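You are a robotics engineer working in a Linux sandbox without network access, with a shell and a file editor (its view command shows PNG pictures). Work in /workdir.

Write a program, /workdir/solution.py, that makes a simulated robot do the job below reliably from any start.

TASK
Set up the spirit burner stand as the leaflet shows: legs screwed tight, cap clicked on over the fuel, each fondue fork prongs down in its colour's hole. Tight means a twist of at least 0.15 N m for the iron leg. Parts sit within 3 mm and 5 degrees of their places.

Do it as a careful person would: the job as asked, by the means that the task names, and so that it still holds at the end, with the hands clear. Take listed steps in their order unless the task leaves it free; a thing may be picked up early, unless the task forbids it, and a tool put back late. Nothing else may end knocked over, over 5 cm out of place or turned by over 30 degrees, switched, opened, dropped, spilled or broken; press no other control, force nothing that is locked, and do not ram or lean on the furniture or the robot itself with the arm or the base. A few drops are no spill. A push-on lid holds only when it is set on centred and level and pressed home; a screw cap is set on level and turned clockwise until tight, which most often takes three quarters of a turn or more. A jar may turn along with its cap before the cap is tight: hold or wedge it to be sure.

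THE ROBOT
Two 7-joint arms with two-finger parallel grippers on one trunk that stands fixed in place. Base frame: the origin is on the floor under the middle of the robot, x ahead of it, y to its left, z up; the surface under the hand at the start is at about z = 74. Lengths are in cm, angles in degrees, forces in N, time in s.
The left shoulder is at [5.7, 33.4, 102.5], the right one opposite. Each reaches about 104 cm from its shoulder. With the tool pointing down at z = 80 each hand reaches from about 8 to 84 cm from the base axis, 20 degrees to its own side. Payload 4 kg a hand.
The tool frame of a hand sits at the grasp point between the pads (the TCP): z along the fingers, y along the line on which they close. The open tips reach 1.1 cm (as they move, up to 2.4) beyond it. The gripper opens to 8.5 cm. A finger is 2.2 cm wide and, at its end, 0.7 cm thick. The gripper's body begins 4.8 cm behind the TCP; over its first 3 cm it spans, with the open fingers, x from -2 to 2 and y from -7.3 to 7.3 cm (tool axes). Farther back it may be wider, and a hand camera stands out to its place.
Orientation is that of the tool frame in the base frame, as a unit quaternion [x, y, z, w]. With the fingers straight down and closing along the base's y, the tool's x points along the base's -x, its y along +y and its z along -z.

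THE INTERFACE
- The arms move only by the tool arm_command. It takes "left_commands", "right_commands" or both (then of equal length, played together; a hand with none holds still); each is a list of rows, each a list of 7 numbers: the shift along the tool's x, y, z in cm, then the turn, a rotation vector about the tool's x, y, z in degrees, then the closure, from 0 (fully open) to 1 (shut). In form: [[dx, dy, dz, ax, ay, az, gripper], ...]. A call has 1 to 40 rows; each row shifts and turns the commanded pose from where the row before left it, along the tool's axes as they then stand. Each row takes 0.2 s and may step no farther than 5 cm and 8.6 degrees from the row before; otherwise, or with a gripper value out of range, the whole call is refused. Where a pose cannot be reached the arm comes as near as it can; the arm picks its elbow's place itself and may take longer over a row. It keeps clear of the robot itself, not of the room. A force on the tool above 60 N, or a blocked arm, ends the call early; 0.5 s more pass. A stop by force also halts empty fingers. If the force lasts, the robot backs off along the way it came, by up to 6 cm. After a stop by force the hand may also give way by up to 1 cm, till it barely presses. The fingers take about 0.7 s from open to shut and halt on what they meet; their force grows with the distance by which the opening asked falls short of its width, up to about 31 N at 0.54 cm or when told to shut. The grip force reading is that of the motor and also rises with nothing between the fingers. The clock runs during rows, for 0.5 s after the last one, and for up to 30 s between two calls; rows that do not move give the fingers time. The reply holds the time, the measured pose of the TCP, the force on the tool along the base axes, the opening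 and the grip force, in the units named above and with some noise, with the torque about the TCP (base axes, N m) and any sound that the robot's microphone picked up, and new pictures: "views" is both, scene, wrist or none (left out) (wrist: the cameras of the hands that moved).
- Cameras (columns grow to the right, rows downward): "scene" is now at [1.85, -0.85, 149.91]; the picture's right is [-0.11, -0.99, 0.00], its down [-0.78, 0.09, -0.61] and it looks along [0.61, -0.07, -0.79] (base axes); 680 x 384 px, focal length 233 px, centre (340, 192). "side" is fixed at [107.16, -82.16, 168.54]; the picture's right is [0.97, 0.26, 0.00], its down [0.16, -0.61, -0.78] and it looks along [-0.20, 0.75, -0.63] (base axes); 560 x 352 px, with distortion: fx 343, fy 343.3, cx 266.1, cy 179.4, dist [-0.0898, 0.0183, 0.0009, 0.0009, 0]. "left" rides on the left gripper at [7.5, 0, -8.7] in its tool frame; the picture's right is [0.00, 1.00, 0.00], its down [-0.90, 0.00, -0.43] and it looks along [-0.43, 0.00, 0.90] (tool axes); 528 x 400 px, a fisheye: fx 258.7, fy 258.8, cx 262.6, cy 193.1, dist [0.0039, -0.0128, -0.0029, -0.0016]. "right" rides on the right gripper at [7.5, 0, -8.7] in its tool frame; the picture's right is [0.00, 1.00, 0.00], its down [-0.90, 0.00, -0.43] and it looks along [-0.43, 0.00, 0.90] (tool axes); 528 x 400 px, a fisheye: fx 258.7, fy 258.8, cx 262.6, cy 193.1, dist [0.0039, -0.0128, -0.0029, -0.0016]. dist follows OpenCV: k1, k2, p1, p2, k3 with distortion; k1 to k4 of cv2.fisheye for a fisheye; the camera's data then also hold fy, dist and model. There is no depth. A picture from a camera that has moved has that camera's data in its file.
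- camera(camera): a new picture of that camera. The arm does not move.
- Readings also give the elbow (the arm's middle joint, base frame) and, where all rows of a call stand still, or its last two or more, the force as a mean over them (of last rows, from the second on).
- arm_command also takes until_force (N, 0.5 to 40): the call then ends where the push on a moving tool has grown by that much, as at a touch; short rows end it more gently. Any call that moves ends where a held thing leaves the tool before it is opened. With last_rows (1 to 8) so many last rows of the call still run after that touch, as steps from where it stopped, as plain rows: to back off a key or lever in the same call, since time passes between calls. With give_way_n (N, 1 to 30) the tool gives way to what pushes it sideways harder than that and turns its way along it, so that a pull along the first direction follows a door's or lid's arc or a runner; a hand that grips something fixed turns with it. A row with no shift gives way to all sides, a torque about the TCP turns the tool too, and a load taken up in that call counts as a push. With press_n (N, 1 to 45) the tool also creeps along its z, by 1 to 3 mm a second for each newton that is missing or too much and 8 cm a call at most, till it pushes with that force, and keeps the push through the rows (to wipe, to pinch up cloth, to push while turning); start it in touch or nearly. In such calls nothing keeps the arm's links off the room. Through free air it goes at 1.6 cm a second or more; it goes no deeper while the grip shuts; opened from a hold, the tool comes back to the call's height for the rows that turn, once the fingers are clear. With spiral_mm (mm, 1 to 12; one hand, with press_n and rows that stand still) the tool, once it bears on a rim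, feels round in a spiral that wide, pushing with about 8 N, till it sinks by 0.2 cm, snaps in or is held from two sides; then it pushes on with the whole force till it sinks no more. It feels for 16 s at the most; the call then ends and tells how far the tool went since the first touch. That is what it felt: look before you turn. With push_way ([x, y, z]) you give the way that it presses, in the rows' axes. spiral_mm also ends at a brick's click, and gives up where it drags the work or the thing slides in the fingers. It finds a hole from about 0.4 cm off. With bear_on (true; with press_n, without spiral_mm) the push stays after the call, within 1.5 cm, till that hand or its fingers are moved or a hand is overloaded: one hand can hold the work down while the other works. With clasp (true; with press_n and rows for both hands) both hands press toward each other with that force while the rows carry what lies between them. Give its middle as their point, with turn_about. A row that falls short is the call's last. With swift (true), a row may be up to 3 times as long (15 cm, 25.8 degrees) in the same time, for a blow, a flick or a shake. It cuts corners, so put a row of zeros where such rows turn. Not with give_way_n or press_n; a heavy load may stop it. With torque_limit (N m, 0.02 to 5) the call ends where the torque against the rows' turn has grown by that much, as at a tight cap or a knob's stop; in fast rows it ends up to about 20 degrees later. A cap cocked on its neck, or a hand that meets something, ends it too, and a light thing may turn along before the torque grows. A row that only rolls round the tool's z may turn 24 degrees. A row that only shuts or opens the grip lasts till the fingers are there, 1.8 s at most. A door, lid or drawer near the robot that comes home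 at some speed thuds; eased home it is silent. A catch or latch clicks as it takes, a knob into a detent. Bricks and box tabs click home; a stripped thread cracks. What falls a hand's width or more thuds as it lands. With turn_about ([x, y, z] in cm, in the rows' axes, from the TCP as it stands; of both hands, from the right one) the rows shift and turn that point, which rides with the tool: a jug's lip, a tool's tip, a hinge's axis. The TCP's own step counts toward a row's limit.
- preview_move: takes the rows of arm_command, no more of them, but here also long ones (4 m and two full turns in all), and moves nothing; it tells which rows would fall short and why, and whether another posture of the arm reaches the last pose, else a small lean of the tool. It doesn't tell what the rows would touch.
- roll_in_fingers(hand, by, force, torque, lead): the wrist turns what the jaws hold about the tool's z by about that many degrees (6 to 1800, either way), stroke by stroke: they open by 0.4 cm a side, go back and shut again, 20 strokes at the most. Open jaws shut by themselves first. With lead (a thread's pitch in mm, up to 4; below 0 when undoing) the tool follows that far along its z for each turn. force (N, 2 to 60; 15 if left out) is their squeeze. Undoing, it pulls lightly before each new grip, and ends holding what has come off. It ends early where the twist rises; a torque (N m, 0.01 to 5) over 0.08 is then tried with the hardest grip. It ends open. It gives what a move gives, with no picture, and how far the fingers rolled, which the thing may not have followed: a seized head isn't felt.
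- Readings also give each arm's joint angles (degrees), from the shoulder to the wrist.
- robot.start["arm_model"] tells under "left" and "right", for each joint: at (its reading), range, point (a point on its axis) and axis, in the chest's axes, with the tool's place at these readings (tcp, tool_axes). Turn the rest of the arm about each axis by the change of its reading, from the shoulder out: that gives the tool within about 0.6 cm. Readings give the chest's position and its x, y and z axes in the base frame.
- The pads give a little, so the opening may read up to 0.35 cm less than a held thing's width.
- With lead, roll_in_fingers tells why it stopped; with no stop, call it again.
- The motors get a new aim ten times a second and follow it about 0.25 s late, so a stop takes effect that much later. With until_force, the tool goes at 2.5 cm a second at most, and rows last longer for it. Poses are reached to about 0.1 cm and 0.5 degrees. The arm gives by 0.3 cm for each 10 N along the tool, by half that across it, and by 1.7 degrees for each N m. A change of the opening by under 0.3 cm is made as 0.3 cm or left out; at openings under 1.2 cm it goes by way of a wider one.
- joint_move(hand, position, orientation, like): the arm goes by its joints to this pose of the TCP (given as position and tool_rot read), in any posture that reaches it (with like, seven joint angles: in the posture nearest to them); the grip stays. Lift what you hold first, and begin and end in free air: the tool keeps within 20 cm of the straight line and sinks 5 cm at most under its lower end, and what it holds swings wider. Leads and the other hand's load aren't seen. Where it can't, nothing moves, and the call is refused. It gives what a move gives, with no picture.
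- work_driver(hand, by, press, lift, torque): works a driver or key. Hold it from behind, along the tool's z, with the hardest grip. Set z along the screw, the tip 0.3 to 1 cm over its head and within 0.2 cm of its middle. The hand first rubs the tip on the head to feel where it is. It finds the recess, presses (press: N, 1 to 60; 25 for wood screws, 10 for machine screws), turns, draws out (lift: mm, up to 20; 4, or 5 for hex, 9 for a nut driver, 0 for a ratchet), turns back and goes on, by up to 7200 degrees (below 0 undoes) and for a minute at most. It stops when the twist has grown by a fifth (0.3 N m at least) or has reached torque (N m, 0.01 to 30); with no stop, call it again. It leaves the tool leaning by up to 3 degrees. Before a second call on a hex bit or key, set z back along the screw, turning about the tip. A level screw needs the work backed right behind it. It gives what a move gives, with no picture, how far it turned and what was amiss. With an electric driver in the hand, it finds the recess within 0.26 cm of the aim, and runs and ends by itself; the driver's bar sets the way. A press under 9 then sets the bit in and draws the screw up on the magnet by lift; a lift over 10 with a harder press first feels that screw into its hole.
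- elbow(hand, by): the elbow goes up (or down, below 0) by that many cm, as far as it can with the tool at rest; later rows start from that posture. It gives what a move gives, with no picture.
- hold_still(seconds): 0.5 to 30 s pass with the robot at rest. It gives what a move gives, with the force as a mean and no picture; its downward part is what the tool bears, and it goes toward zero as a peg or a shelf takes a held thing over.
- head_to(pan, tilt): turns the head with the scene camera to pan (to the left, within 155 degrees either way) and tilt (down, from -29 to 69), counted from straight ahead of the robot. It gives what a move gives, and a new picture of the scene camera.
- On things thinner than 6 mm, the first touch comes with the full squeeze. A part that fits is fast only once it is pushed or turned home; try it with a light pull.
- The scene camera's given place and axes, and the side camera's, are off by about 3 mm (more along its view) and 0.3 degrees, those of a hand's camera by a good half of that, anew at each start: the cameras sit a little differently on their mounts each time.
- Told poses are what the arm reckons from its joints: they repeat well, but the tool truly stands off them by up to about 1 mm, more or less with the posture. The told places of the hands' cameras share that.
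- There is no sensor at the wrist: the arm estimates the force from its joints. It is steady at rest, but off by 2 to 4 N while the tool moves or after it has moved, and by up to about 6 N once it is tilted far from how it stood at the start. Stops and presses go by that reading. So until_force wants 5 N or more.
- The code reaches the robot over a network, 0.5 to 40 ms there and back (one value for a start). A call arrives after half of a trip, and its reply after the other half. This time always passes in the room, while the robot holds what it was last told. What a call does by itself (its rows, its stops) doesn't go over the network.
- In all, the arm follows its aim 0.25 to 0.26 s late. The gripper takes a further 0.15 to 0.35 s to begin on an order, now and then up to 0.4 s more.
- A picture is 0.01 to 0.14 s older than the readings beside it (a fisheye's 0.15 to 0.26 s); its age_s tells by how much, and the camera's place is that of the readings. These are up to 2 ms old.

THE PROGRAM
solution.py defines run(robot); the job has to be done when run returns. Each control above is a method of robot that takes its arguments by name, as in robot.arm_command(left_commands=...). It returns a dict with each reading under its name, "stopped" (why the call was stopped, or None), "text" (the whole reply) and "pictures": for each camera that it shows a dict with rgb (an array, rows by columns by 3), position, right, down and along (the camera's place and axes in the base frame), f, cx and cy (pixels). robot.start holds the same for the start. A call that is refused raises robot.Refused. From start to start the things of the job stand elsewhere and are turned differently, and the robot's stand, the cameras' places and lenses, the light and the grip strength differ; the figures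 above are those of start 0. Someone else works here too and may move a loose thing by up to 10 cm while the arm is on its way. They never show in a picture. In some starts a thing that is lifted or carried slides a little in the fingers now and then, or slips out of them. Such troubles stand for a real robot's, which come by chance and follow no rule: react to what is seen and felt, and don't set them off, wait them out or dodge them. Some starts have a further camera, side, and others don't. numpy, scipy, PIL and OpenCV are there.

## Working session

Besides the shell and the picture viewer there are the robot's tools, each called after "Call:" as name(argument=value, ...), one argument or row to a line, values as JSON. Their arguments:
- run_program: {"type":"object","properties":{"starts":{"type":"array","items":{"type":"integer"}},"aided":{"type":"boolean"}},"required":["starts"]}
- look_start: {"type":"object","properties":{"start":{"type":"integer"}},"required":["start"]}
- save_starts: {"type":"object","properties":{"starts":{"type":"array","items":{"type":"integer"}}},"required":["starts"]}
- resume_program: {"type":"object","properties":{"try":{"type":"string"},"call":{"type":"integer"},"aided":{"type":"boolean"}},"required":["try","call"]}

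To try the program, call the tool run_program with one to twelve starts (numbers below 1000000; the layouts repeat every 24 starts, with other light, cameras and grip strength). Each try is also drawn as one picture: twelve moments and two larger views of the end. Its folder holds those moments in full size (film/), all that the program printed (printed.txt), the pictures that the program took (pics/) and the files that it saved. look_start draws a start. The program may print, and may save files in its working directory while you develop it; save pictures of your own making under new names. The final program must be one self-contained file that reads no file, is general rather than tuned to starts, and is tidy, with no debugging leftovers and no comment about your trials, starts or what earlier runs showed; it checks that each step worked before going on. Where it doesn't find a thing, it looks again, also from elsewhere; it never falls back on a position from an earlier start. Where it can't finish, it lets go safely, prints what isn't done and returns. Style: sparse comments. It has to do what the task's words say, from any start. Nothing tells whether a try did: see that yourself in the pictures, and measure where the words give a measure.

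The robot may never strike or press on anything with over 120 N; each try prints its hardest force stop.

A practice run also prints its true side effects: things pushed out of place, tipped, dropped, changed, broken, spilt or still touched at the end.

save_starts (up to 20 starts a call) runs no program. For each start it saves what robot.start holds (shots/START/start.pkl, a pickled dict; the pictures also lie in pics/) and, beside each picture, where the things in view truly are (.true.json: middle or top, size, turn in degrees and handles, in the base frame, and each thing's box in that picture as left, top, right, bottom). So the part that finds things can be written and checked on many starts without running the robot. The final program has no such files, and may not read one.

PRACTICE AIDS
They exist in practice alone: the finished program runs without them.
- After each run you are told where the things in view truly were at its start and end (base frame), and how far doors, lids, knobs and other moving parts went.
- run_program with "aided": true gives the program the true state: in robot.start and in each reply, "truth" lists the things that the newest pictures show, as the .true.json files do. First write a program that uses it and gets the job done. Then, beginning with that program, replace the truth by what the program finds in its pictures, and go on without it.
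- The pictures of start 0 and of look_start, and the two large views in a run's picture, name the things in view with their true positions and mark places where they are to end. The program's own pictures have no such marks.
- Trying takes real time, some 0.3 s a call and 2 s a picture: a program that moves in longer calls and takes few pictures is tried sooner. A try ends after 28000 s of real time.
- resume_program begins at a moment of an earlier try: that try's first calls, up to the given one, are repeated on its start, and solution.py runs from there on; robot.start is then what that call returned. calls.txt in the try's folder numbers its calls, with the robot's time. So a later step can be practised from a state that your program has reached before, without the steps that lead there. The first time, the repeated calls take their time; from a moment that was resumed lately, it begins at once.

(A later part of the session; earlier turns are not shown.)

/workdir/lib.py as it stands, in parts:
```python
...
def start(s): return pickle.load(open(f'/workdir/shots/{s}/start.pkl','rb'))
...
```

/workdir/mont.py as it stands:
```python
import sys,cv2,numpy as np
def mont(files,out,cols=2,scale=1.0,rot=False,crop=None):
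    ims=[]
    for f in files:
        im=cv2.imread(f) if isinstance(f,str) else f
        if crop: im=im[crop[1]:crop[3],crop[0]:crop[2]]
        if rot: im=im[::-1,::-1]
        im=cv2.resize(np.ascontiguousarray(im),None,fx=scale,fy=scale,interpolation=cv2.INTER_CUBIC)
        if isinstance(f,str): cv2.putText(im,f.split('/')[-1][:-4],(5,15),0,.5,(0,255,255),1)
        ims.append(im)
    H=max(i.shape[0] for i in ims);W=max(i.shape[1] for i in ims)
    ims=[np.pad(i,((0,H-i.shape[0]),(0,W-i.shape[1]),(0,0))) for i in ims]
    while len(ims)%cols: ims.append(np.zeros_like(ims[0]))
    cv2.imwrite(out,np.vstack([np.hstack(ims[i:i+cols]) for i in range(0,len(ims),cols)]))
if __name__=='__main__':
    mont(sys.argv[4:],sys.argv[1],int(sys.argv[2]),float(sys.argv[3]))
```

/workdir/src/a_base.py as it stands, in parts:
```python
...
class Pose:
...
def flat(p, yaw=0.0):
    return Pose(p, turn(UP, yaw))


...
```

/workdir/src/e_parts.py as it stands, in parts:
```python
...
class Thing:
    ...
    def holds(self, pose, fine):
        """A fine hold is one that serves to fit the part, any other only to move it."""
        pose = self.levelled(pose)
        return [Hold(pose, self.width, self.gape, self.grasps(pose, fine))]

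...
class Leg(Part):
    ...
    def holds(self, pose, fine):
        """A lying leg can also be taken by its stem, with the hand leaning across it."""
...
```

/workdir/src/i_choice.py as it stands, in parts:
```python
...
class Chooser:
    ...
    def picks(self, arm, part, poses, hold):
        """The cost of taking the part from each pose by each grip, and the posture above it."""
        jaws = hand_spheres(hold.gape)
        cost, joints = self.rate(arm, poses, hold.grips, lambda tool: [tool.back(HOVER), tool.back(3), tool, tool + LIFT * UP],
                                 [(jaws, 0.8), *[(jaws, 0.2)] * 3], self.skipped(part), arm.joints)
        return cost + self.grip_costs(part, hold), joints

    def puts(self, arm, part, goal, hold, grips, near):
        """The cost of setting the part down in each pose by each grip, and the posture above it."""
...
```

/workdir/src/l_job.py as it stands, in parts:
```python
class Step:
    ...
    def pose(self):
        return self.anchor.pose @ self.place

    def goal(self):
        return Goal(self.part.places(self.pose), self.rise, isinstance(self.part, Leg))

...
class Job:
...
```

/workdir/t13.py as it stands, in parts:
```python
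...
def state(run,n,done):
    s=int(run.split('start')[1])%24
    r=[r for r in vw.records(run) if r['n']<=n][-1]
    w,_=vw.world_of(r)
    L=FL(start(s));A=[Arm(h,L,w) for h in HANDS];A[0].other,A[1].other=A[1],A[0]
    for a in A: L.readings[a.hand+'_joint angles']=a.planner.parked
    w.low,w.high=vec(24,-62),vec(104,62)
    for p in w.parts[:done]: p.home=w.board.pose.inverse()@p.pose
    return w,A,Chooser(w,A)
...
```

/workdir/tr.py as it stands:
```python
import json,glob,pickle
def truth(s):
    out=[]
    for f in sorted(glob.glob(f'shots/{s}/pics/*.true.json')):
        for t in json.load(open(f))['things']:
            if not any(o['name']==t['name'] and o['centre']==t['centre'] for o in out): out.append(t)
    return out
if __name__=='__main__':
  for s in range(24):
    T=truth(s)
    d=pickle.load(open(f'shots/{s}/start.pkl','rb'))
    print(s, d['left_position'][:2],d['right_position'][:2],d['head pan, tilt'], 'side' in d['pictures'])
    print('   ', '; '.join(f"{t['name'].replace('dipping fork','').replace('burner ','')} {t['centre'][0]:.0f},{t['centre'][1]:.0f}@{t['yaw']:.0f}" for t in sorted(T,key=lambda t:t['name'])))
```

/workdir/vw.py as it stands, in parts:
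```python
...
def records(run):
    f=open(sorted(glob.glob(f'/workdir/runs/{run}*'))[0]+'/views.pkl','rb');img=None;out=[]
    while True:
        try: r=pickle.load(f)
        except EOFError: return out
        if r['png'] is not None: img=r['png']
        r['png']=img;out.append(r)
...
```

```bash
cd /workdir && cat src/h_sight.py src/j_finder.py src/k_handler.py dev_log.py vw.py
```

```text
BALL = unit(box_edges([-1, -1, -1], [1, 1, 1], 3))
WIDE, NARROW = (20, 12, 7, 4, 2.5), (6, 3.5, 2.5, 2)


def best_of(fits):
    return max(fits, key=lambda fit: fit.score * min(1, fit.count / 40))


class Sight:
    """Keeps the world's poses in line with the pictures."""

    def __init__(self, world, arms=()):
        self.world, self.arms = world, arms

    def painted(self, view, skip=()):
        """The view's paints, with the arms and the things not skipped blanked out."""
        view = copy.copy(view)
        view.free = view.free.copy()
        for arm in self.arms:
            if view.tool is None or norm(arm.pose.p - view.tool.p) > 5:
                for *centre, radius in arm.spheres():
                    if (centre - view.pose.p) @ view.pose.z > radius + 3:
                        view.hide(centre + radius * BALL, 1)
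        for thing in self.world.known(skip):
            self.blank(view, thing)
        points = lattice(np.arange(28, 92, 1.5), np.arange(-57, 58, 1.5), [TABLE])
        points = points[self.world.room(points[:, None], 0.0, [self.world.leaflet]) > 1]
        pixels = view.project(points)
        near = view.sees(pixels) & (norm(points - view.pose.p) < 1.6 * (view.pose.p[2] - TABLE))
        colours = view.sample(view.rgb, pixels)[near]
        return Painted(view, np.median(colours if len(colours) > 20 else view.rgb[view.free > 0], 0))

    def blank(self, view, thing):
        solids = {self.world.board: [Board.block], self.world.rest: []}.get(thing, thing.solids)
        if thing is self.world.leaflet:
            solids = [Leaflet.sheet, Solid([-19.5, -21, 0], [0, 21, 0.3])]
        for solid in solids:
            points = thing.pose @ solid.skin()
            points = points[unit(points - view.pose.p) @ view.pose.z > 0.25]
            if len(points) > 2:
                view.hide(points, 0)

    def matches(self, thing, painted, low, high, count, least):
        view, found = painted.view, [match for look in thing.looks for match in painted.search(look, low, high, count)]
        poses = [level for score, pose in sorted(found, key=lambda match: -match[0]) if score > least
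                 for level in self.levels(thing, thing.turned_right(pose, view), view.pose.p)]
        twins = [other for other in self.world.known([thing]) if type(other) is type(thing) is Leg]
        return [pose for pose in poses if not any(leg.is_at(pose) for leg in twins)]

    def levels(self, thing, pose, eye):
        """A pose found as if on the table, raised along the line of sight where it may lie on something."""
        sight = eye - pose @ thing.pivot
        for base in (self.world.board, self.world.rest):
            if base.pose is not None and isinstance(thing, Part):
                plate = base.solids[0]
                raised = pose + sight * 2 * plate.half[2] / sight[2]
                overlap = [(plate.half - np.abs((base.pose @ plate.frame).inverse() @ level @ thing.skin))[:, :2].min(1).max()
                           for level in (pose, raised)]
                if max(overlap) > 0:
                    return [raised] if min(overlap) > 2 else [pose, raised]
        return [pose]

    def find_table(self, view):
        """Bounds the table top by the stretch in which most is wood, along x and along y."""
        world, painted = self.world, self.painted(view)
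        xs, ys = (np.arange(world.low[i], world.high[i]) for i in (0, 1))
        wood = view.sample(painted.map("wood"), view.project(lattice(xs, ys, [TABLE]))).reshape(len(ys), len(xs))
        for i, places, share in ((0, xs, wood[np.abs(ys) < 45].mean(0)), (1, ys, wood[:, np.abs(xs - 60) < 30].mean(1))):
            total = np.cumsum(share - 0.3)
            last = np.argmax(total - np.minimum.accumulate(total))
            world.low[i], world.high[i] = places[np.argmin(total[:last + 1])], places[last]

    def survey(self, view, wanted=None, least=0.55):
        """Looks for the loose things in a wide view; those that are not where they were become unsure."""
        world = self.world
        order = [world.leaflet, world.board, world.pot, world.ring, world.rest, *world.forks,
                 world.cup, world.tin, world.cap, *world.legs]
        loose = [thing for thing in order if thing.home is None and thing in (wanted or order)]
        painted = self.painted(view, loose)
        for thing in sorted(loose, key=lambda thing: not thing.sure):
            if thing.pose is not None and painted.near(thing.look_for(thing.pose), thing.pose) > 0.42:
                self.blank(painted.view, thing)
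                continue
            high = np.minimum(world.high - 2, [thing.farthest, 90])
            poses = [pose for pose in self.matches(thing, painted, world.low + 2, high, 4, least)
                     if not any(thing.alike(pose, other) for other in thing.refuted)]
            if thing.sure:
                thing.sure, thing.hints = False, poses[:2]
            elif poses:
                world.put(thing, poses[0])
                self.blank(painted.view, thing)

    def fit(self, thing, views, pose, slack, reaches, frame=None, skip=()):
        return Fit(views, thing.outline, pose, slack, reaches, frame or Pose(pose @ thing.pivot),
                   lambda points, eye: self.world.in_sight(points, eye, [thing, *skip]))

    def refined(self, thing, view, pose, slack, reaches):
        fit = self.fit(thing, [view], pose, slack, reaches)
        known = thing.sure and thing.is_at(fit.pose)
        pose = thing.turned_right(fit.pose, view) if isinstance(thing, Ring) and not known else fit.pose
        return self.fit(thing, [view], pose, slack, NARROW)

    def askew(self, thing, view, pose):
        """Fits of a part that may lie aslant on something beside the pose."""
        if not isinstance(thing, Part) or self.world.room((pose @ thing.skin)[None], 0.0, [thing])[0] > 1.5:
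            return []
        point, slack = pose @ thing.pivot, thing.slack + [0, 0, 0.7, 6, 6, 0]
        ray = unit(view.pose.p - point) / unit(view.pose.p - point)[2]
        starts = [pose.about(point, turn(heading(way), tilt)) + ray * rise
                  for way, tilt in ((0, 0), *((way, 14) for way in range(0, 360, 60))) for rise in (-1, 0, 1)]
        fits = [self.refined(thing, view, start, slack, WIDE[1:]) for start in starts]
        return [fit for fit in fits if (fit.pose @ thing.skin)[:, 2].min() > TABLE - 0.4]

    def leaning(self, fork, view):
        """The best fit of a fork that leans on the rim of its hole."""
        rim = Pose(self.world.board.pose @ Board.holes[fork.colour])
        upright = Pose(rim.p - 5 * UP, align(fork.pose.z, UP) @ fork.pose.R)
        starts = [upright.about(rim.p, turn(np.cross(UP, way), 4)) + 0.25 * way for way in heading(np.arange(0, 360, 45))]
        return best_of([self.fit(fork, [view], start, [0.08, 0.08, 0.05, 3, 3, 8], WIDE[1:], rim) for start in starts])

    def nearby(self, thing, view, reach):
        """The best fit at the known place or, failing that, within reach of it."""
        best = self.refined(thing, view, thing.pose, thing.slack, NARROW if thing.sure else WIDE)
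        starts = [thing.pose]
        if best.score < (0.7 if thing.sure else 0.9) and reach:
            middle = (thing.pose @ thing.pivot)[:2]
            starts = self.matches(thing, self.painted(view, [thing]), middle - reach, middle + reach, 1, 0.3)[:4] or starts
            best = best_of([best, *(self.refined(thing, view, pose, thing.slack, WIDE) for pose in starts)])
        if best.score < 0.5 and not thing.sure:
            best = best_of([best, *(self.refined(thing, view, thing.pose + shift, thing.slack, WIDE[1:])
                                    for shift in 1.2 * heading(np.arange(0, 360, 60)))])
        if best.score < 0.7 and reach:
            aslant = best_of([best, *self.askew(thing, view, best.pose if best.score > 0.5 else starts[0])])
            best = aslant if aslant.score > max(best.score + 0.15, 0.65) else best
        return best

    def locate(self, thing, view, reach=13):
        """Finds a thing near its known place in a hand's view; tells whether it did."""
        fit = self.leaning(thing, view) if isinstance(thing, Fork) and thing.stands else self.nearby(thing, view, reach)
        if fit.score < 0.5:
            return False
        self.world.put(thing, thing.nearest(fit.pose))
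        thing.sure = True
        return True


class Finder:
    """Moves the head and the hands so as to see things."""

    def __init__(self, link, world, arms, sight, chooser):
        self.link, self.world, self.arms, self.sight, self.chooser = link, world, arms, sight, chooser

    def head_view(self, pan=0, tilt=52):
        for arm in self.arms:
            arm.park()
        self.link.call("head_to", pan=pan, tilt=tilt)
        return View(self.link.call("camera", camera="scene")["pictures"]["scene"])

    def view_from(self, arm, joints):
        arm.other.park()
        if arm.opening < 8.45:
            arm.grip(8.5)
        arm.travel(joints)
        return arm.look()

    def inspect(self, thing, looks=2, reach=13):
        """Looks at the thing's place from close by; tells whether it is there."""
        used = []
        for _ in range(looks):
            arm, joints = self.chooser.viewpoint(thing, used)
            if arm is None:
                break
            view = self.view_from(arm, joints)
            used.append(view.pose.p)
            if self.sight.locate(thing, view, reach):
                return True
        return False

    def wide_views(self):
        """Views of the table, first by the head and then by the hands."""
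        for pan, tilt in ((0, 52), (25, 48), (-25, 48)):
            yield self.head_view(pan, tilt)
        for x, y in ((50, 42), (78, 38), (78, 0), (52, 0), (50, -42), (78, -38)):
            tools = [aimed_at(vec(x, y, TABLE), 42, yaw, tilt) for yaw in range(0, 360, 30) for tilt in (-25, -5, 15)]
            arm, joints = self.chooser.best_posture(tools, [between(tool.R @ MOUNT.z, -UP) / 15 for tool in tools])
            if arm is not None:
                yield self.view_from(arm, joints)

    def confirm(self, thing):
        """Checks the thing's supposed places one after the other."""
        guesses = ([thing.pose] if thing.pose is not None else []) + thing.hints
        thing.hints = []
        for guess in guesses:
            self.world.put(thing, guess)
            if self.inspect(thing):
                return True
            thing.refuted.append(guess)
        thing.pose = None
        return False

    def find(self, thing):
        if thing.sure or self.confirm(thing):
            return
        for least in (0.55, 0.4):
            thing.refuted = []
            for view in self.wide_views():
                self.sight.survey(view, [thing], least)
                if self.confirm(thing):
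                    return
        raise Failed(f"the {thing.name} is nowhere to be seen")

    def refresh(self):
        """Looks over the table, and closely at whatever is not where it was."""
        self.sight.survey(self.head_view())
        unsure = [thing for thing in self.world.known() if not thing.sure and thing.outline]
        for thing in sorted(unsure, key=lambda thing: thing.centre[1]):
            self.confirm(thing)


class Handler:
    """Picks parts up, carries them and sets them down."""

    def __init__(self, world, sight, chooser):
        self.world, self.sight, self.chooser = world, sight, chooser

    def reach_for(self, part, plan):
        """Brings the open fingers around the part, looking on the way."""
        arm = plan.arm
        arm.other.park()
        arm.grip(plan.hold.gape)
        arm.travel(plan.above_part)
        planned, jaws = part.pose @ plan.grip, hand_spheres(plan.hold.gape)
        for distance in (3.5, 0.0, None):
            if not self.sight.locate(part, arm.look(), 0 if distance is None else 13) and distance is not None:
                part.sure = False
                raise Failed(f"the {part.name} is not where it was")
            tool = part.pose @ plan.grip
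            room = arm.planner.hand_room(tool.p[None], tool.R[None], jaws, self.chooser.skipped(part))[0][0]
            if norm(tool.p - planned.p) > 0.4 + 0.4 * (distance or 0) or norm(tool.twist_to(planned)) > 8 or room < 0:
                raise Failed(f"the {part.name} has moved")
            planned = tool
            if distance is not None and arm.line(tool.back(distance), 0.8, until_force=9):
                part.sure = False
                raise Failed(f"the fingers met something at the {part.name}")
        arm.settle(planned)

    def grasp(self, part, plan):
        arm = plan.arm
        part.spoilt.append(plan.grip)
        self.reach_for(part, plan)
        arm.grip(0)
        if abs(arm.opening - plan.hold.width) > 0.4 or arm.opening < 0.25:
            part.sure = False
            raise Failed(f"the fingers missed the {part.name}")
        part.spoilt.pop()

    def take(self, part, plan):
        self.grasp(part, plan)
        plan.arm.load = Load(part, plan.grip.inverse(), plan.hold)

    def pick(self, part, plan):
        arm = plan.arm
        self.take(part, plan)
        arm.line(arm.pose + LIFT * UP, 1.0)
        self.check_load(arm, arm.look())

    def check_load(self, arm, view):
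        """Measures how the part lies in the fingers, where it slides mostly downward, a fork lengthwise."""
        load = arm.load
        part, before, across = load.part, view.tool @ load.in_tool, view.tool.R[:, 1]
        level = unit(np.cross(across, -UP))
        axes = before.R if isinstance(part, Fork) else np.c_[level, across, np.cross(level, across)]
        pads = Pose(view.tool.back(0.8 - finger_tip(arm.opening)).p, axes)
        before = part.trued(before, view, pads)
        fit = self.sight.fit(part, [view], before, part.steady, NARROW, pads)
        for drop in (0, 0.8, 1.6, -0.8, -1.6) if fit.score < 0.85 else ():
            slid = self.sight.fit(part, [view], before + drop * pads.z, part.sliding, WIDE, pads)
            fit = slid if slid.score > fit.score + 0.12 else fit
            if fit.score > 0.7:
                break
        load.in_tool = view.tool.inverse() @ part.trued(fit.pose if fit.score > 0.4 else before, view, pads)
        part.pose = arm.pose @ load.in_tool

    def bring_to(self, arm, pose):
        """Moves the held part straight to this pose, stopping at a touch."""
        return arm.line(pose @ arm.load.in_tool.inverse(), 1.0, until_force=9)

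    def lower(self, arm, pose, entry):
        """Lowers the held part till it bears on something; returns how far above the pose that is."""
        tool, above = pose @ arm.load.in_tool.inverse(), (entry + 0.3) * UP
        if not (self.bring_to(arm, pose + above) or arm.settle(tool + above)):
            arm.line(tool + -0.6 * UP, 0.14, until_force=6)
        return arm.load.part.pose.p[2] - pose.p[2]

    def feel(self, arm):
        """Feels round for the seat; tells whether the part sank in or is held from two sides."""
        down = arm.pose.R.T @ -UP
        reply = arm.rows(np.zeros((8, 6)), press_n=7, spiral_mm=3, push_way=down.tolist())
        return "held from two sides" in reply["text"]

    def let_go(self, arm):
        load = arm.load
        arm.release(min(load.hold.width + load.part.play, load.hold.gape))
        arm.line(arm.pose.back(HOVER - 2), 1.5)

    def set_down(self, plan):
        arm, part = plan.arm, plan.arm.load.part
        arm.travel(plan.above_goal, plan.way)
        self.check_load(arm, arm.look())
        if self.lower(arm, plan.goal + plan.drop * UP, 0.3) > 0.8:
            raise Failed(f"the {part.name} met something on the way down")
        self.let_go(arm)
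        part.pose = plan.goal
        part.sure = self.sight.locate(part, arm.look())

    def move(self, part, plan):
        """Takes the part to a place on the table."""
        self.pick(part, plan)
        self.set_down(plan)

    def put_aside(self, arm):
        """Lays the held part on a free spot or, failing that, on whatever is under it."""
        part = arm.load.part
        arm.line(arm.pose + 5 * UP, 1.0, until_force=12)
        plan = self.chooser.way_down(arm)
        try:
            if plan:
                self.set_down(plan)
        finally:
            if arm.load:
                part.sure = False
                arm.line(Pose(at_height(arm.pose.p, TABLE), arm.pose.R), 0.4, until_force=6)
                self.let_go(arm)

    def drag(self, plan):
        arm, board = plan.arm, self.world.board
        shift = plan.goal.p - board.pose.p
        self.grasp(board, plan)
        start = arm.pose
        arm.line(start + shift, 0.5, until_force=25)
        self.world.put(board, board.pose + (arm.pose.p - start.p) * [1, 1, 0])
        arm.grip(plan.hold.gape)
        arm.line(arm.pose.back(HOVER), 1.5)
        board.sure = False
        self.sight.locate(board, arm.look())


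import pickle, sys, time, traceback
np.set_printoptions(precision=2, suppress=True, linewidth=200)
LOG = open("log.txt", "w", buffering=1)
STATE = {}
def log(*a):
    print(f"[{STATE['link'].readings['clock']:.0f}s c{STATE.get('n', 0)}]", *a, file=LOG)
def wrap_method(cls, name, after=None, before=None):
    old = getattr(cls, name)
    def new(self, *a, **k):
        if before: before(self, *a, **k)
        r = old(self, *a, **k)
        if after: after(self, r, *a, **k)
        return r
    setattr(cls, name, new)
def _call(self, r, control, **k):
    STATE["n"] = STATE.get("n", 0) + 1
    if control == "camera": STATE["pic"] = STATE["n"]
    if r.get("heard"): log("  heard", r["heard"], control)
    if r["stopped"] and "until_force" not in k: log("  stopped", control, r["stopped"])
    if "spiral_mm" in k: log("  spiral", [l for l in r["text"].split("\n") if "touch" in l or "sank" in l or "stopped" in l])
    if control == "camera" and "truth" in r: STATE["truth"] = r["truth"]
    if r["stopped"] and "left the tool" in r["stopped"]: STATE["watch"] = [a.load.part.name for a in STATE["job"].arms if a.load]
    if STATE.get("watch") and k.get("camera") == "scene" and "truth" in r:
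        log("  LANDED", [(t["name"], t["centre"], t["tilt"]) for t in r["truth"] if STATE["watch"][0].split()[0 if "fork" in STATE["watch"][0] or "leg" in STATE["watch"][0] else -1] in t["name"]]); STATE["watch"] = None
    if control == "roll_in_fingers":
        log("  roll", r[k["hand"] + "_position"], [l for l in r["text"].split("\n") if not l.startswith(("left", "right", "chest", "head p", "clock", "truth"))][:6])
wrap_method(Link, "call", _call)
_swing = Arm.swing
def swing(self, q):
    try: return _swing(self, q)
    except Failed as e:
        log("  SWING", e, self.joints, q, self.pose.p, self.planner.pose(q).p); raise
Arm.swing = swing
def _fit(self, f, thing, views, pose, slack, reaches, frame=None, skip=()):
    if frame is not None and slack[3] != 3 or skip:
        log("    fit", thing.name, "hand" if frame is not None else "aim", f"{f.score:.2f}/{f.count}", f.shift, "sd", f.spread)
        keep(thing, views[-1], f, "fit")
wrap_method(Sight, "fit", _fit)
KEEP = open("views.pkl", "wb")
def keep(thing, v, f, kind):
    pickle.dump(dict(n=STATE["pic"], name=thing.name, kind=kind, cam=(v.pose.p, v.pose.R), tool=(v.tool.p, v.tool.R), pose=(f.pose.p, f.pose.R),
                     edges=f.edges[:, :3].astype(np.float32), found=getattr(f, "found", None), score=f.score, truth=STATE.get("truth"), free=cv2.imencode(".png", v.free)[1],
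                     png=cv2.imencode(".png", v.rgb.astype(np.uint8))[1] if STATE.get("kept") != STATE["pic"] else None,
                     lens=(v.focal, v.centre, v.lens), world={t.name: (t.pose.p, t.pose.R) for t in STATE["job"].world.known()}), KEEP)
    STATE["kept"] = STATE["pic"]; KEEP.flush()
for _n in ("leaning", "nearby"): wrap_method(Sight, _n, lambda s, r, *a: setattr(s, "last", r))
def _loc0(self, thing, view, reach=13): STATE["was"] = thing.pose
def _loc(self, ok, thing, view, reach=13):
    f = self.last
    log("  locate", thing.name, ok, f"{f.score:.2f}/{f.count}", "at", f.pose @ thing.pivot, "by", f.pose @ thing.pivot - STATE["was"] @ thing.pivot, f"{norm(STATE['was'].twist_to(f.pose)):.1f}deg")
    keep(thing, view, f, "locate")
wrap_method(Sight, "locate", _loc, _loc0)
wrap_method(Sight, "survey", lambda s, r, v, *a, **k: log("survey unsure:", [(t.name, (t.pose @ t.pivot)[:2].round().tolist()) for t in s.world.things if not t.sure and t.pose is not None and t.outline], "missing:", [t.name for t in s.world.things if t.pose is None]))
wrap_method(Handler, "grasp", lambda s, r, part, plan: log("  grasped", plan.arm.opening), lambda s, part, plan: log("grasp", part.name, plan.arm.hand, f"cost {plan.cost:.1f} tilt {between((part.pose @ plan.grip).z, -UP):.0f}", "to", plan.goal.p))
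wrap_method(Handler, "lower", lambda s, r, arm, pose, entry: log(f"  LOWERED {arm.load.part.name} {r:.2f}", "off", (arm.load.part.pose.p - pose.p)[:2], "F", arm.read("force")))
wrap_method(Job, "fasten", lambda s, r, step: log("DONE", step.part.name, step.part.home.p, f"{step.part.home.yaw:.1f} lean {between(step.part.home.z, UP):.1f}"))
def _print(*a):
    log("!!", *a); _p(*a)
    e = sys.exc_info()[1]
    if e is not None and not isinstance(e, Failed): log(traceback.format_exc()); _p("BUG", traceback.format_exc()[-500:])
_p, print_ = print, _print
def run(robot):
    if RESUME: robot.start.setdefault("arm_model", RESUME["model"])
    job = STATE["job"] = Job(robot); STATE["link"] = job.link
    job.steps = job.steps[:STEPS]
    globals()["print"] = lambda *a, **k: _p(*a, **k) if k else _print(*a)
    t = time.process_time()
    if RESUME:
        for th in job.world.things:
            if th.name in RESUME["world"]: th.pose, th.sure = Pose(*map(np.array, RESUME["world"][th.name])), True
        done = RESUME["done"]
        for st in job.steps[:done]: st.part.home = job.world.board.pose.inverse() @ st.part.pose
        job.steps = job.steps[done:]
        STATE["n"] = 0; job.link.readings["arm_model"] = RESUME["model"]
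    try: job.run()
    except Exception: print(traceback.format_exc()[-1200:])
    _p(f"end {job.link.readings['clock']:.0f} s, cpu {time.process_time() - t:.0f} s, calls {STATE['n']}")
from lib import *
def records(run):
    f=open(sorted(glob.glob(f'/workdir/runs/{run}*'))[0]+'/views.pkl','rb');img=None;out=[]
    while True:
        try: r=pickle.load(f)
        except EOFError: return out
        if r['png'] is not None: img=r['png']
        r['png']=img;out.append(r)
def view_of(r,mask=True):
    v=View.__new__(View);v.rgb=cv2.imdecode(r['png'],1).astype(np.float32);v.pose=Pose(*r['cam']);v.tool=Pose(*r['tool']);v.focal,v.centre,v.lens=r['lens'];v.free=cv2.imdecode(r['free'],0);return v
def world_of(r):
    w=World()
    for t in w.things:
        if t.name in r['world']: t.pose=Pose(*r['world'][t.name]);t.sure=True
    return w,[t for t in w.things if t.name==r['name']][0]
def draw(v,pose,edges,found,label,px=480,full=False,gain=1.3):
    E=pose@edges[:,:3];found=np.zeros(len(E),bool) if found is None or len(found)!=len(E) else found
    P=v.project(E) if len(E) else np.array([[264,200.]]);c=(P.min(0)+P.max(0))/2;r=int(np.ptp(P,axis=0).max()/2*1.15+14)
    if full or r>170: c,r=(264,264),264
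    S=max(1,round(px/2/r));im=show(v,[],S,gain)
    cs,_=cv2.findContours(cv2.resize(v.free,None,fx=S,fy=S,interpolation=cv2.INTER_NEAREST),cv2.RETR_LIST,cv2.CHAIN_APPROX_NONE);cv2.drawContours(im,cs,-1,(255,120,0),1)
    for u,k in zip(P,found): x,y=np.round((u+.5)*S-1).astype(int);cv2.rectangle(im,(x,y),(x+1,y+1),(0,255,0) if k else (0,0,255),-1)
    im=np.pad(im,((300*S,)*2,(300*S,)*2,(0,0)));x,y=((np.array(c)-r+300)*S).astype(int);im=cv2.resize(im[y:y+2*r*S,x:x+2*r*S],(px,px),interpolation=cv2.INTER_AREA)
    cv2.putText(im,label,(4,16),0,.5,(0,255,255),1);return im
if __name__=='__main__':
    R=records(sys.argv[1]);ims=[]
    for a in sys.argv[2:]:
        full=a.endswith('f');n,_,name=a.rstrip('f').partition(':')
        rs=[r for r in R if r['n']==int(n) and name in r['name']]
        r=rs[-1] if name else rs[0]
        ims.append(draw(view_of(r),Pose(*r['pose']),r['edges'],r['found'],f"{r['n']} {r['name']} {r['score']:.2f}",480 if len(sys.argv)>5 else 640,full))
    mont(ims,'v/a.png',min(4,len(ims)))
```

```bash
cd /workdir && cat lib.py && ls runs | tail -12 && grep -n "" runs/026_start17/log.txt | tail -50
```

```text
import glob,pickle,json,time,sys,os
for _f in sorted(glob.glob('/workdir/src/[a-y]_*.py')): exec(compile(open(_f).read(),_f,'exec'))
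np.set_printoptions(precision=3,suppress=True,linewidth=170)
from mont import mont
from tr import truth
def start(s): return pickle.load(open(f'/workdir/shots/{s}/start.pkl','rb'))
def loadpic(f):
    d=json.load(open(f[:-4]+'.json')); d={k:(np.array(v,float) if isinstance(v,list) else v) for k,v in d.items()}
    d['rgb']=cv2.imread(f)[:,:,::-1].copy(); return d
def show(view,pts=(),S=2,gain=1.0,crop=None,cols=((0,0,255),(0,255,0),(255,0,0),(255,0,255))):
    im=(255*(np.clip(view.rgb,0,255)/255)**(1/gain)).astype(np.uint8)[:,:,::-1]
    im=cv2.resize(im,None,fx=S,fy=S,interpolation=cv2.INTER_CUBIC)
    for k,P in enumerate(pts):
        for u in (view.project(P) if np.shape(P)[-1]==3 else np.array(P)):
            x,y=np.round((u+.5)*S-.5).astype(int)
            if 0<=x<im.shape[1]-1 and 0<=y<im.shape[0]-1: im[y:y+(2 if S>2 else 1),x:x+(2 if S>2 else 1)]=cols[k%4]
    if crop is not None:
        c,r=crop;x,y=np.clip(np.array(c)-r,0,None).astype(int)*S;im=im[y:y+2*r*S,x:x+2*r*S]
    return im
def true_pose(t):
    c=np.array(t['centre'],float);n=t['name'];yaw=t['yaw']
    if n=='fondue board': return flat(at_height(c,t['foot_top_z'][0]),yaw)@Pose([-3.75,0,0])
    if 'dipping' in n:
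        if t['tilt']>45: return lying(c+11*heading(yaw+90),yaw-90)
        return flat(c-11*UP,yaw)
    if n=='iron leg':
        if t['tilt']>45: return lying(c-4.7*heading(yaw),yaw)
        return flat(c-4.7*UP,yaw)
    if n=='fork rest': return flat(at_height(c,74),yaw+90)
    if 'leaflet' in n: return flat(at_height(c,74),yaw-90)@Pose([9.65,0,0])
    p=flat(c-t['size'][2]/2*UP,yaw)
    return p@Pose([-3.45,0,0]) if 'caquelon' in n else p
def fill(w,T):
    legs=iter(w.legs)
    for t in T:
        n=t['name']
        o={'fondue board':w.board,'burner cup':w.cup,'fuel tin':w.tin,'burner cap':w.cap,'pot ring':w.ring,'small caquelon':w.pot,'fork rest':w.rest}.get(n)
        if 'leaflet' in n:o=w.leaflet
        if n=='iron leg':o=next(legs)
        if 'dipping' in n:o=[f for f in w.forks if n.startswith(f.colour)][0]
        if o is not None:o.pose=true_pose(t)
    return w
025_start4
025_start9
026_start1
026_start16
026_start17
026_start18
026_start19
026_start20
026_start21
026_start22
026_start23
026_start9
64:[273s c206]     fit burner cap hand 0.96/91 [-0.   -0.   -0.    0.01  0.   -0.  ] sd [0.01 0.01 0.02 0.18 0.13 0.2 ]
65:[273s c206]     fit board aim 0.82/299 [-0.   -0.01 -0.    0.    0.    0.03] sd [0.01 0.01 0.   0.   0.   0.11]
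66:[273s c206]     fit burner cup aim 0.87/119 [-0.03 -0.01  0.    0.   -0.   -0.  ] sd [0.01 0.02 0.   0.   0.   0.  ]
67:[282s c212]   LOWERED burner cap 0.18 off [0.   0.03] F [-0.5 -0.1  2.4]
68:[284s c213]   heard snap arm_command
69:[288s c218]   locate burner cap True 0.93/129 at [ 64.66 -12.91  79.6 ] by [ 0.09 -0.06  0.  ] 0.0deg
70:[288s c218] DONE burner cap [-0.   0.   3.4] -105.0 lean 0.0
71:[295s c223] survey unsure: [] missing: []
72:[295s c223] grasp leg 1 left cost 6.7 tilt 35 to [55.  9. 74.]
73:[306s c229]   locate leg 1 True 1.00/144 at [ 49.95 -12.74  75.25] by [-0.16 -0.16 -0.  ] 0.2deg
74:[310s c232]   locate leg 1 True 0.93/142 at [ 49.97 -12.7   75.25] by [ 0.02  0.04 -0.  ] 0.0deg
75:[313s c235]   locate leg 1 True 0.97/139 at [ 49.97 -12.7   75.25] by [-0.01  0.    0.  ] 0.0deg
76:[317s c240]   grasped 2.59
77:[319s c243]     fit leg 1 hand 0.86/125 [ 0.01 -0.01 -0.13  0.    0.04 -0.16] sd [0.01 0.01 0.04 0.2  0.15 0.11]
78:[332s c248]     fit leg 1 hand 0.91/125 [-0.    0.    0.03  0.06  0.   -0.  ] sd [0.01 0.01 0.01 0.12 0.15 0.2 ]
79:[339s c254]   LOWERED leg 1 -0.01 off [ 0.05 -0.02] F [3.3 4.2 0.6]
80:[343s c258]   locate leg 1 True 0.82/144 at [55.03  9.02 78.7 ] by [ 0.03  0.02 -0.  ] 0.0deg
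81:[343s c258] grasp leg 1 left cost 3.1 tilt 0 to [ 58.17 -12.89  76.  ]
82:[352s c264]   locate leg 1 True 0.92/106 at [55.03  8.89 78.7 ] by [-0.   -0.13 -0.  ] 0.0deg
83:[356s c267]   locate leg 1 True 0.96/115 at [55.    8.95 78.7 ] by [-0.03  0.07  0.  ] 0.0deg
84:[359s c270]   locate leg 1 True 0.94/123 at [55.02  8.93 78.7 ] by [ 0.02 -0.02  0.  ] 0.0deg
85:[363s c275]   grasped 2.59
86:[366s c278]     fit leg 1 hand 0.98/98 [ 0.   -0.01 -0.05  0.17  0.03 -0.  ] sd [0.01 0.01 0.03 0.12 0.13 0.2 ]
87:[372s c283]     fit leg 1 hand 1.00/98 [ 0.    0.   -0.01  0.1   0.03 -0.  ] sd [0.01 0.01 0.03 0.11 0.13 0.2 ]
88:[372s c283]     fit board aim 0.85/219 [-0.12 -0.21 -0.   -0.    0.   -0.32] sd [0.02 0.02 0.   0.   0.   0.1 ]
89:[376s c286]     fit leg 1 hand 0.99/98 [ 0.    0.   -0.01  0.03  0.02  0.  ] sd [0.01 0.01 0.02 0.11 0.13 0.2 ]
90:[376s c286]     fit board aim 0.89/377 [-0.    0.   -0.   -0.    0.    0.02] sd [0.01 0.01 0.   0.   0.   0.08]
91:[384s c292]   LOWERED leg 1 0.42 off [0.05 0.05] F [2.5 0.8 1.9]
92:[447s c293]   roll [58.02, -13.01, 83.5] ['fingers rolled: 870.0', 'strokes: 6']
93:[511s c294]   stopped roll_in_fingers the twist at the wrist rose to the torque asked for
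94:[511s c294]   roll [58.03, -13.02, 83.45] ['fingers rolled: 543.0', 'strokes: 6', 'stopped: the twist at the wrist rose to the torque asked for']
95:[515s c298]   locate leg 1 True 0.95/112 at [ 58.02 -13.02  80.7 ] by [0.05 0.04 0.  ] 0.0deg
96:[515s c298] DONE leg 1 [0.  6.4 2. ] 165.0 lean 0.0
97:[524s c304] survey unsure: [] missing: []
98:[524s c304] !! 524 s: no way is found to bring the leg 2 to its place
99:[526s c306] survey unsure: [] missing: []
100:[526s c306] !! 526 s: no way is found to bring the leg 2 to its place
101:[527s c308] survey unsure: [] missing: []
102:[527s c308] !! 527 s: no way is found to bring the leg 2 to its place
103:[528s c310] survey unsure: [] missing: []
104:[528s c310] !! 528 s: no way is found to bring the leg 2 to its place
105:[530s c312] survey unsure: [] missing: []
106:[530s c312] !! 530 s: no way is found to bring the leg 2 to its place
107:[531s c314] survey unsure: [] missing: []
108:[531s c314] !! 531 s: no way is found to bring the leg 2 to its place
109:[532s c316] survey unsure: [] missing: []
110:[532s c316] !! 532 s: no way is found to bring the leg 2 to its place
111:[534s c318] survey unsure: [] missing: []
112:[534s c318] !! 534 s: no way is found to bring the leg 2 to its place
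113:[534s c318] !! Not done: fit the leg 2; fit the leg 3; fit the pot ring; fit the caquelon; fit the red fork; fit the yellow fork; fit the green fork; fit the blue fork; check the stand
```

```bash
cd /workdir && cat sb.py | head -80; cat > t32.py <<'E'
from vw import *
class FakeRobot:
    class Refused(Exception): pass
    def __init__(s,st): s.start=st
r=records('026_start17')[-1]
job=Job(FakeRobot(start(17)))
w=job.world
for t in w.things:
    if t.name in r['world']: t.pose=Pose(*r['world'][t.name]);t.sure=True
for a in job.arms:
    job.link.readings[a.hand+'_joint angles']=a.planner.parked
for t in w.things: print(t.name,t.pose@t.pivot,t.pose.z, round(t.pose.yaw))
ch=job.chooser
for leg in w.legs[1:]:
  for fine in (True,False):
    for arm in job.arms:
        for hold in leg.holds(leg.pose,fine):
            print(leg.name,fine,arm.hand,hold.width,ch.picks(arm,leg,[leg.pose],hold)[0].round(1))
for st in job.steps[3:6]:
    for arm in job.arms:
        leg=st.part;(hold,)=leg.holds(flat([50,0,74]),True)
        print(st.pose.p,arm.hand,ch.puts(arm,leg,st.goal(),hold,hold.grips,arm.planner.parked)[0].min())
E
python t32.py
```

```text
from t10 import *
def head_views():
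    seen={}
    for d in sorted(glob.glob('runs/0*')):
        s=int(d.split('start')[1])
        if int(d[5:8])<12 or not os.path.exists(d+'/calls.txt'): continue
        fs=sorted(glob.glob(d+'/pics/*scene.png'))
        if len(fs)>2 and s not in seen and int(fs[2][-13:-10])<40: seen[s]=fs[2]
    return seen
def bench(f,s,quiet=False):
    v=View(loadpic(f));w=World();S=Sight(w);S.find_table(v);S.survey(v)
    if s>63: return v,w,'?'
    tw=fill(World(),truth(s));bad=[]
    for t,u in zip(w.things,tw.things):
        if u.pose is None: continue
        if t.pose is None: bad.append(t.name+' missing');continue
        us=[l for l in tw.legs if l.pose is not None] if isinstance(t,Leg) else [u]
        e=min(norm(t.centre-x.centre) for x in us)
        if e>(2.5 if not isinstance(t,Leg) else 3) or min(abs(t.centre[2]-x.centre[2]) for x in us)>.6: bad.append(f'{t.name} {e:.1f}')
    return v,w,bad
if __name__=='__main__':
    for s,f in sorted(head_views().items()):
        t=time.time();print(s,bench(f,s)[2],f'{time.time()-t:.1f}s',flush=True)
board [64.379 -8.072 76.   ] [0. 0. 1.] 90
leaflet [45.907 -4.794 74.   ] [0. 0. 1.] -3
fork rest [70.678 19.041 74.   ] [0. 0. 1.] -1
burner cup [ 64.368 -13.072  78.   ] [0. 0. 1.] -150
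fuel tin [ 64.368 -13.072  79.2  ] [0. 0. 1.] -75
burner cap [ 64.368 -13.072  79.6  ] [0. 0. 1.] -15
leg 1 [ 58.017 -13.02   80.7  ] [0. 0. 1.] -105
leg 2 [81.384  3.516 75.25 ] [0.142 0.99  0.   ] 82
leg 3 [ 83.302 -26.426  75.25 ] [ 0.521 -0.854 -0.   ] 121
pot ring [ 65.376 -33.035  74.   ] [0. 0. 1.] -57
caquelon [ 49.012 -36.538  80.   ] [-0. -0.  1.] -90
red fork [75.495 12.659 76.1  ] [ 0.999 -0.047  0.   ] -78
yellow fork [75.747 16.881 76.1  ] [ 0.999 -0.049 -0.   ] -93
green fork [75.933 21.062 76.1  ] [ 0.999 -0.046 -0.   ] 130
blue fork [76.064 25.071 76.1  ] [ 0.999 -0.05  -0.   ] -168
leg 2 True left 2.48 [[inf inf inf inf inf inf]]
leg 2 True right 2.48 [[inf inf inf inf inf inf]]
leg 2 False left 2.48 [[inf inf inf inf inf inf inf inf inf inf inf inf inf inf]]
leg 2 False left 1.1 [[inf inf inf inf inf inf inf inf inf inf inf inf inf inf inf inf inf inf]]
leg 2 False right 2.48 [[inf inf inf inf inf inf inf inf inf inf inf inf inf inf]]
leg 2 False right 1.1 [[inf inf inf inf inf inf inf inf inf inf inf inf inf inf inf inf inf inf]]
leg 3 True left 2.48 [[inf inf inf inf inf inf]]
leg 3 True right 2.48 [[inf inf inf inf inf inf]]
leg 3 False left 2.48 [[inf inf inf inf inf inf inf inf inf inf inf inf inf inf]]
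leg 3 False left 1.1 [[inf inf inf inf inf inf inf inf inf inf inf inf inf inf inf inf inf inf]]
leg 3 False right 2.48 [[3.9 3.4 2.9 3.  inf inf inf inf inf inf inf inf inf inf]]
leg 3 False right 1.1 [[inf inf 3.3 3.4 inf inf 4.3 4.4 inf inf 5.6 5.7 inf inf 6.7 6.8 inf inf]]
[ 57.968 -13.059  76.   ] left 1.857282004148134
[ 57.968 -13.059  76.   ] right 1.3863069694114696
[ 67.556 -18.622  76.   ] left inf
[ 67.556 -18.622  76.   ] right 1.4518525288509636
[67.58  -7.537 76.   ] left inf
[67.58  -7.537 76.   ] right 1.5773057033110423
```

View /workdir/shots/17/pics/000_scene.png

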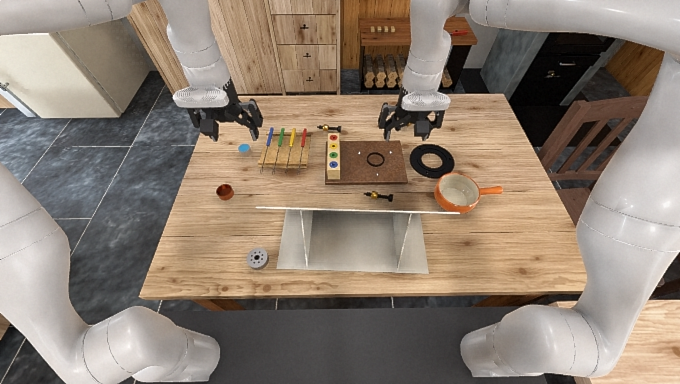

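```bash
cd /workdir && cat t14.py; cat t10.py | head -30; cat src/d_solid.py | head -60; grep -n "def finger_tip" -A6 src/*.py
```

```text
# collects route problems over all layouts -> routes.pkl ; with arg 'run' benchmarks them
from t10 import *
def ik(a,T,q): return a.planner.chain.inverse(T.p[None],T.R[None],q[2],q[5]<0)[0][0]
def problems(s):
    w,A,C=world(s);out=[]
    if C.stretch(w.board.pose)>72.2:
        sh,hit=C.board_shift()
        for part in hit:
            p=C.staging(part,part.laid,False,keep_out=C.board_sweep(sh));part.pose=p.goal
        w.board.pose=w.board.pose+sh
    B=w.board.pose
    steps=[(w.cup,flat([0,0,2]),9),(w.tin,flat([0,0,2.4]),9),(w.cap,flat([0,0,3.4]),9),*[(l,flat(p),5.5) for l,p in zip(w.legs,Board.studs)],(w.ring,flat([0,0,10.5]),4.5),(w.pot,flat([0,0,11.32],230),4.5),*[(f,flat(Board.holes[f.colour]-5*UP),8) for f in w.forks]]
    snap=lambda:{t.name:(t.pose.p,t.pose.R) for t in w.known()}
    def move(part,p):
        a=p.arm;h=A.index(a);g=(p.grip.p,p.grip.R)
        out.append((s,h,snap(),a.planner.parked,p.above_part,p.hold.gape,None,None))
        out.append((s,h,snap(),ik(a,part.pose@p.grip+4*UP,p.above_part),p.above_goal,p.hold.width,part.name,g,p.way))
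        part.pose=p.goal
        out.append((s,h,snap(),ik(a,(part.pose@p.grip).back(6),p.above_goal),a.planner.parked,min(p.hold.width+part.play,p.hold.gape),None,None))
    for part,home,rise in steps:
        tw=isinstance(part,Leg);G=Goal(part.places(B@home),rise,tw)
        for hop in range(3):
            ly=tw and part.pose.z[2]<.7
            p=None if ly else C.transfer(part,G,True)
            if p: move(part,p);break
            p=C.staging(part,part.stood if tw else part.laid,ly,G)
            if not p and ly: p=C.staging(part,part.laid,False)
            if not p: print(s,part.name,'FAIL');break
            move(part,p)
        part.pose=B@home
    return out
def solve(pr,seed=0,cache={}):
    s,h,P,q0,q1,op,name,g=pr[:8];hints=pr[8] if len(pr)>8 else ()
    if s not in cache: cache.clear();cache[s]=world(s)
    w,A,C=cache[s];a=A[h]
    for t in w.things: t.pose=Pose(*P[t.name]) if t.name in P else None
    load=name and Load([t for t in w.things if t.name==name][0],Pose(*g).inverse(),None)
    return a,Roadmap(a.planner,q0,q1,op,load,a.other.spheres()).route(np.random.default_rng(seed),hints) or None
if __name__=='__main__':
    from multiprocessing import Pool
    if sys.argv[1]=='make':
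        pickle.dump(sum(Pool(2).map(problems,range(24),1),[]),open('routes.pkl','wb'))
    else:
        PR=pickle.load(open('routes.pkl','rb'))[::int(sys.argv[2])]
        def one(pr):
            t=time.process_time();a,way=solve(pr);t=time.process_time()-t
            if way is None: return t,None,0,0
            return t,len(way),np.abs(np.diff(np.r_[[pr[3]],way],axis=0)).max(1).sum()/20,max(a.planner.pose(q).p[2] for q in way)
        R=Pool(2).map(one,PR,20)
        print('fails',[(i,p[0],p[6]) for i,(p,r) in enumerate(zip(PR,R)) if r[1] is None])
        for k in (None,'cup','tin','cap','leg','ring','caq','fork'):
            r=np.array([r for p,r in zip(PR,R) if r[1] is not None and (p[6] is None if k is None else p[6] and k in p[6])],float)
            print(k,len(r),'mean cpu,n,time,top',r.mean(0).round(1),'max',r.max(0).round(1))
from lib import *
class FL:
    def __init__(s,st): s.readings=dict(st)
def world(s):
    w=World();fill(w,truth(s))
    for k in (s+24,s+48):
        for t in (w.leaflet,w.rest):
            if t.pose is None and k<64: t.pose=getattr(fill(World(),truth(k)),'leaflet' if t is w.leaflet else 'rest').pose
    if w.rest.pose is None: w.rest.pose=flat(at_height(np.mean([f.pose@(13*UP) for f in w.forks],0),74),bearing(w.forks[0].pose.z))
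    L=FL(start(s));A=[Arm(h,L,w) for h in HANDS];A[0].other,A[1].other=A[1],A[0]
    for a in A: L.readings[a.hand+'_joint angles']=a.planner.parked
    w.low,w.high=vec(24,-62),vec(104,62)
    return w,A,Chooser(w,A)
if __name__=='__main__':
  for s in map(int,sys.argv[1:]):
    w,A,C=world(s);B=w.board.pose;out=[];t0=time.time()
    steps=[(w.cup,flat([0,0,2]),9),(w.tin,flat([0,0,2.4]),9),(w.cap,flat([0,0,3.4]),9),*[(l,flat(p),5) for l,p in zip(w.legs,Board.studs)],(w.ring,flat([0,0,10.53]),4),(w.pot,flat([0,0,11.35],230),4),*[(f,flat(Board.holes[f.colour]-4*UP),7) for f in w.forks]]
    for part,home,rise in steps:
        tw=isinstance(part,Leg);G=Goal(part.places(B@home),rise,tw);o=''
        for hop in range(3):
            ly=tw and part.pose.z[2]<.7
            p=None if ly else C.transfer(part,G,True)
            if p: o+=f'{p.arm.hand[0]}{p.cost:.1f}';break
            p=C.staging(part,part.stood if tw else part.laid,ly,G)
            if not p and ly: p=C.staging(part,part.laid,False)
            if not p: o+='FAIL';break
            o+=p.arm.hand[0].upper()+'>';part.pose=p.goal
        part.pose=B@home;out.append(o)
    print(s,'L' if w.leaflet.pose else '-',B.p[:2].round(),' '.join(out),f'{time.time()-t0:.0f}s',flush=True)


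class Solid:
    """A box, or an upright drum, in the frame of its thing."""

    def __init__(self, low, high, drum=False, bevel=0.0, R=np.eye(3)):
        low, high = np.array(low, float), np.array(high, float)
        self.frame = Pose(R @ (low + high) / 2, R)
        self.half, self.drum, self.bevel = (high - low) / 2, drum, bevel

    def distance(self, pose, points):
        q = np.abs((pose @ self.frame).inverse() @ points)
        if self.drum:
            q = np.stack([np.hypot(q[..., 0], q[..., 1]), q[..., 2]], -1) - self.half[1:]
        else:
            q = q - self.half
        return norm(np.maximum(q, 0)) + np.minimum(q.max(-1), 0)

    def crossing(self, pose, points, eye):
        """Whether the line from the eye meets it before, and behind, each point."""
        local = (pose @ self.frame).inverse()
        a = local @ points
        d = unit(local @ eye - a) + 1e-9
        ends = np.sort([(-self.half - a) / d, (self.half - a) / d], 0)
        if self.drum:
            A, B = (d[:, :2] ** 2).sum(1), (a * d)[:, :2].sum(1)
            root = np.sqrt(np.maximum(B * B - A * ((a[:, :2] ** 2).sum(1) - self.half[0] ** 2), 0))
            ends[:, :, :2] = np.array([(-B - root) / A, (-B + root) / A])[..., None]
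        enter, leave = ends[0].max(1), ends[1].min(1)
        met = leave > enter + 0.02
        return met & (leave > 0.15), met & (enter < -0.15)

    def skin(self):
        """Points on its edges, 2 cm apart at the most."""
        steps = [np.linspace(-h, h, int(h) + 2) for h in self.half]
        if self.drum:
            ring = self.half[0] * heading(np.linspace(0, 360, int(3 * self.half[0]) + 4, endpoint=False))
            return self.frame @ np.concatenate([ring + z * UP for z in steps[2]])
        grid = np.array(list(itertools.product(*steps)))
        return self.frame @ grid[np.isclose(np.abs(grid), self.half).sum(1) >= 2]

    def outline(self, eye, tone, spacing=0.3):
        eye, core = self.frame.inverse() @ eye, self.half - self.bevel
        corners, lines = [], []
        if self.drum:
            out = heading(np.linspace(0, 360, int(2 * np.pi * core[0] / spacing) + 8, endpoint=False))
            corners = [(out * core[0] + end * core[2], np.cross(UP, out), out, end) for end in (UP, -UP)]
            if norm(eye[:2]) > self.half[0]:
                spread = np.degrees(np.arccos(self.half[0] / norm(eye[:2])))
                for side in heading(bearing(eye) + vec(spread, -spread)):
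                    middle, rise = side * self.half[0], UP * max(core[2] - 0.15, 0)
                    lines.append(segment(middle - rise, middle + rise + 1e-3 * UP, side, tone, spacing))
        else:
            for axis, s, t in itertools.product(range(3), (1, -1), (1, -1)):
                along, a, b = np.roll(np.eye(3), -axis, 0) * [[1], [s], [t]]
                steps = np.linspace(-1, 1, int(2 * core[axis] / spacing) + 3)[1:-1, None]
                corners.append(((a + b + steps * along) * core, along, a, b))
        for points, along, a, b in corners:
            to_a, to_b = (((eye - points) * n).sum(1, keepdims=True) for n in (a, b))
            out = unit(np.abs(to_b) * a + np.abs(to_a) * b)
src/c_view.py:5:def finger_tip(opening):
src/c_view.py-6-    """How far the finger tips reach beyond the TCP."""
src/c_view.py-7-    return np.interp(opening, [0, 1.7, 3.4, 5.1, 6.8, 8.5], [2.42, 2.42, 2.3, 2.06, 1.67, 1.1])
src/c_view.py-8-
src/c_view.py-9-
src/c_view.py-10-def box_edges(low, high, count=7):
src/c_view.py-11-    grid = np.array(list(itertools.product(np.linspace(0, 1, count), repeat=3)))
```

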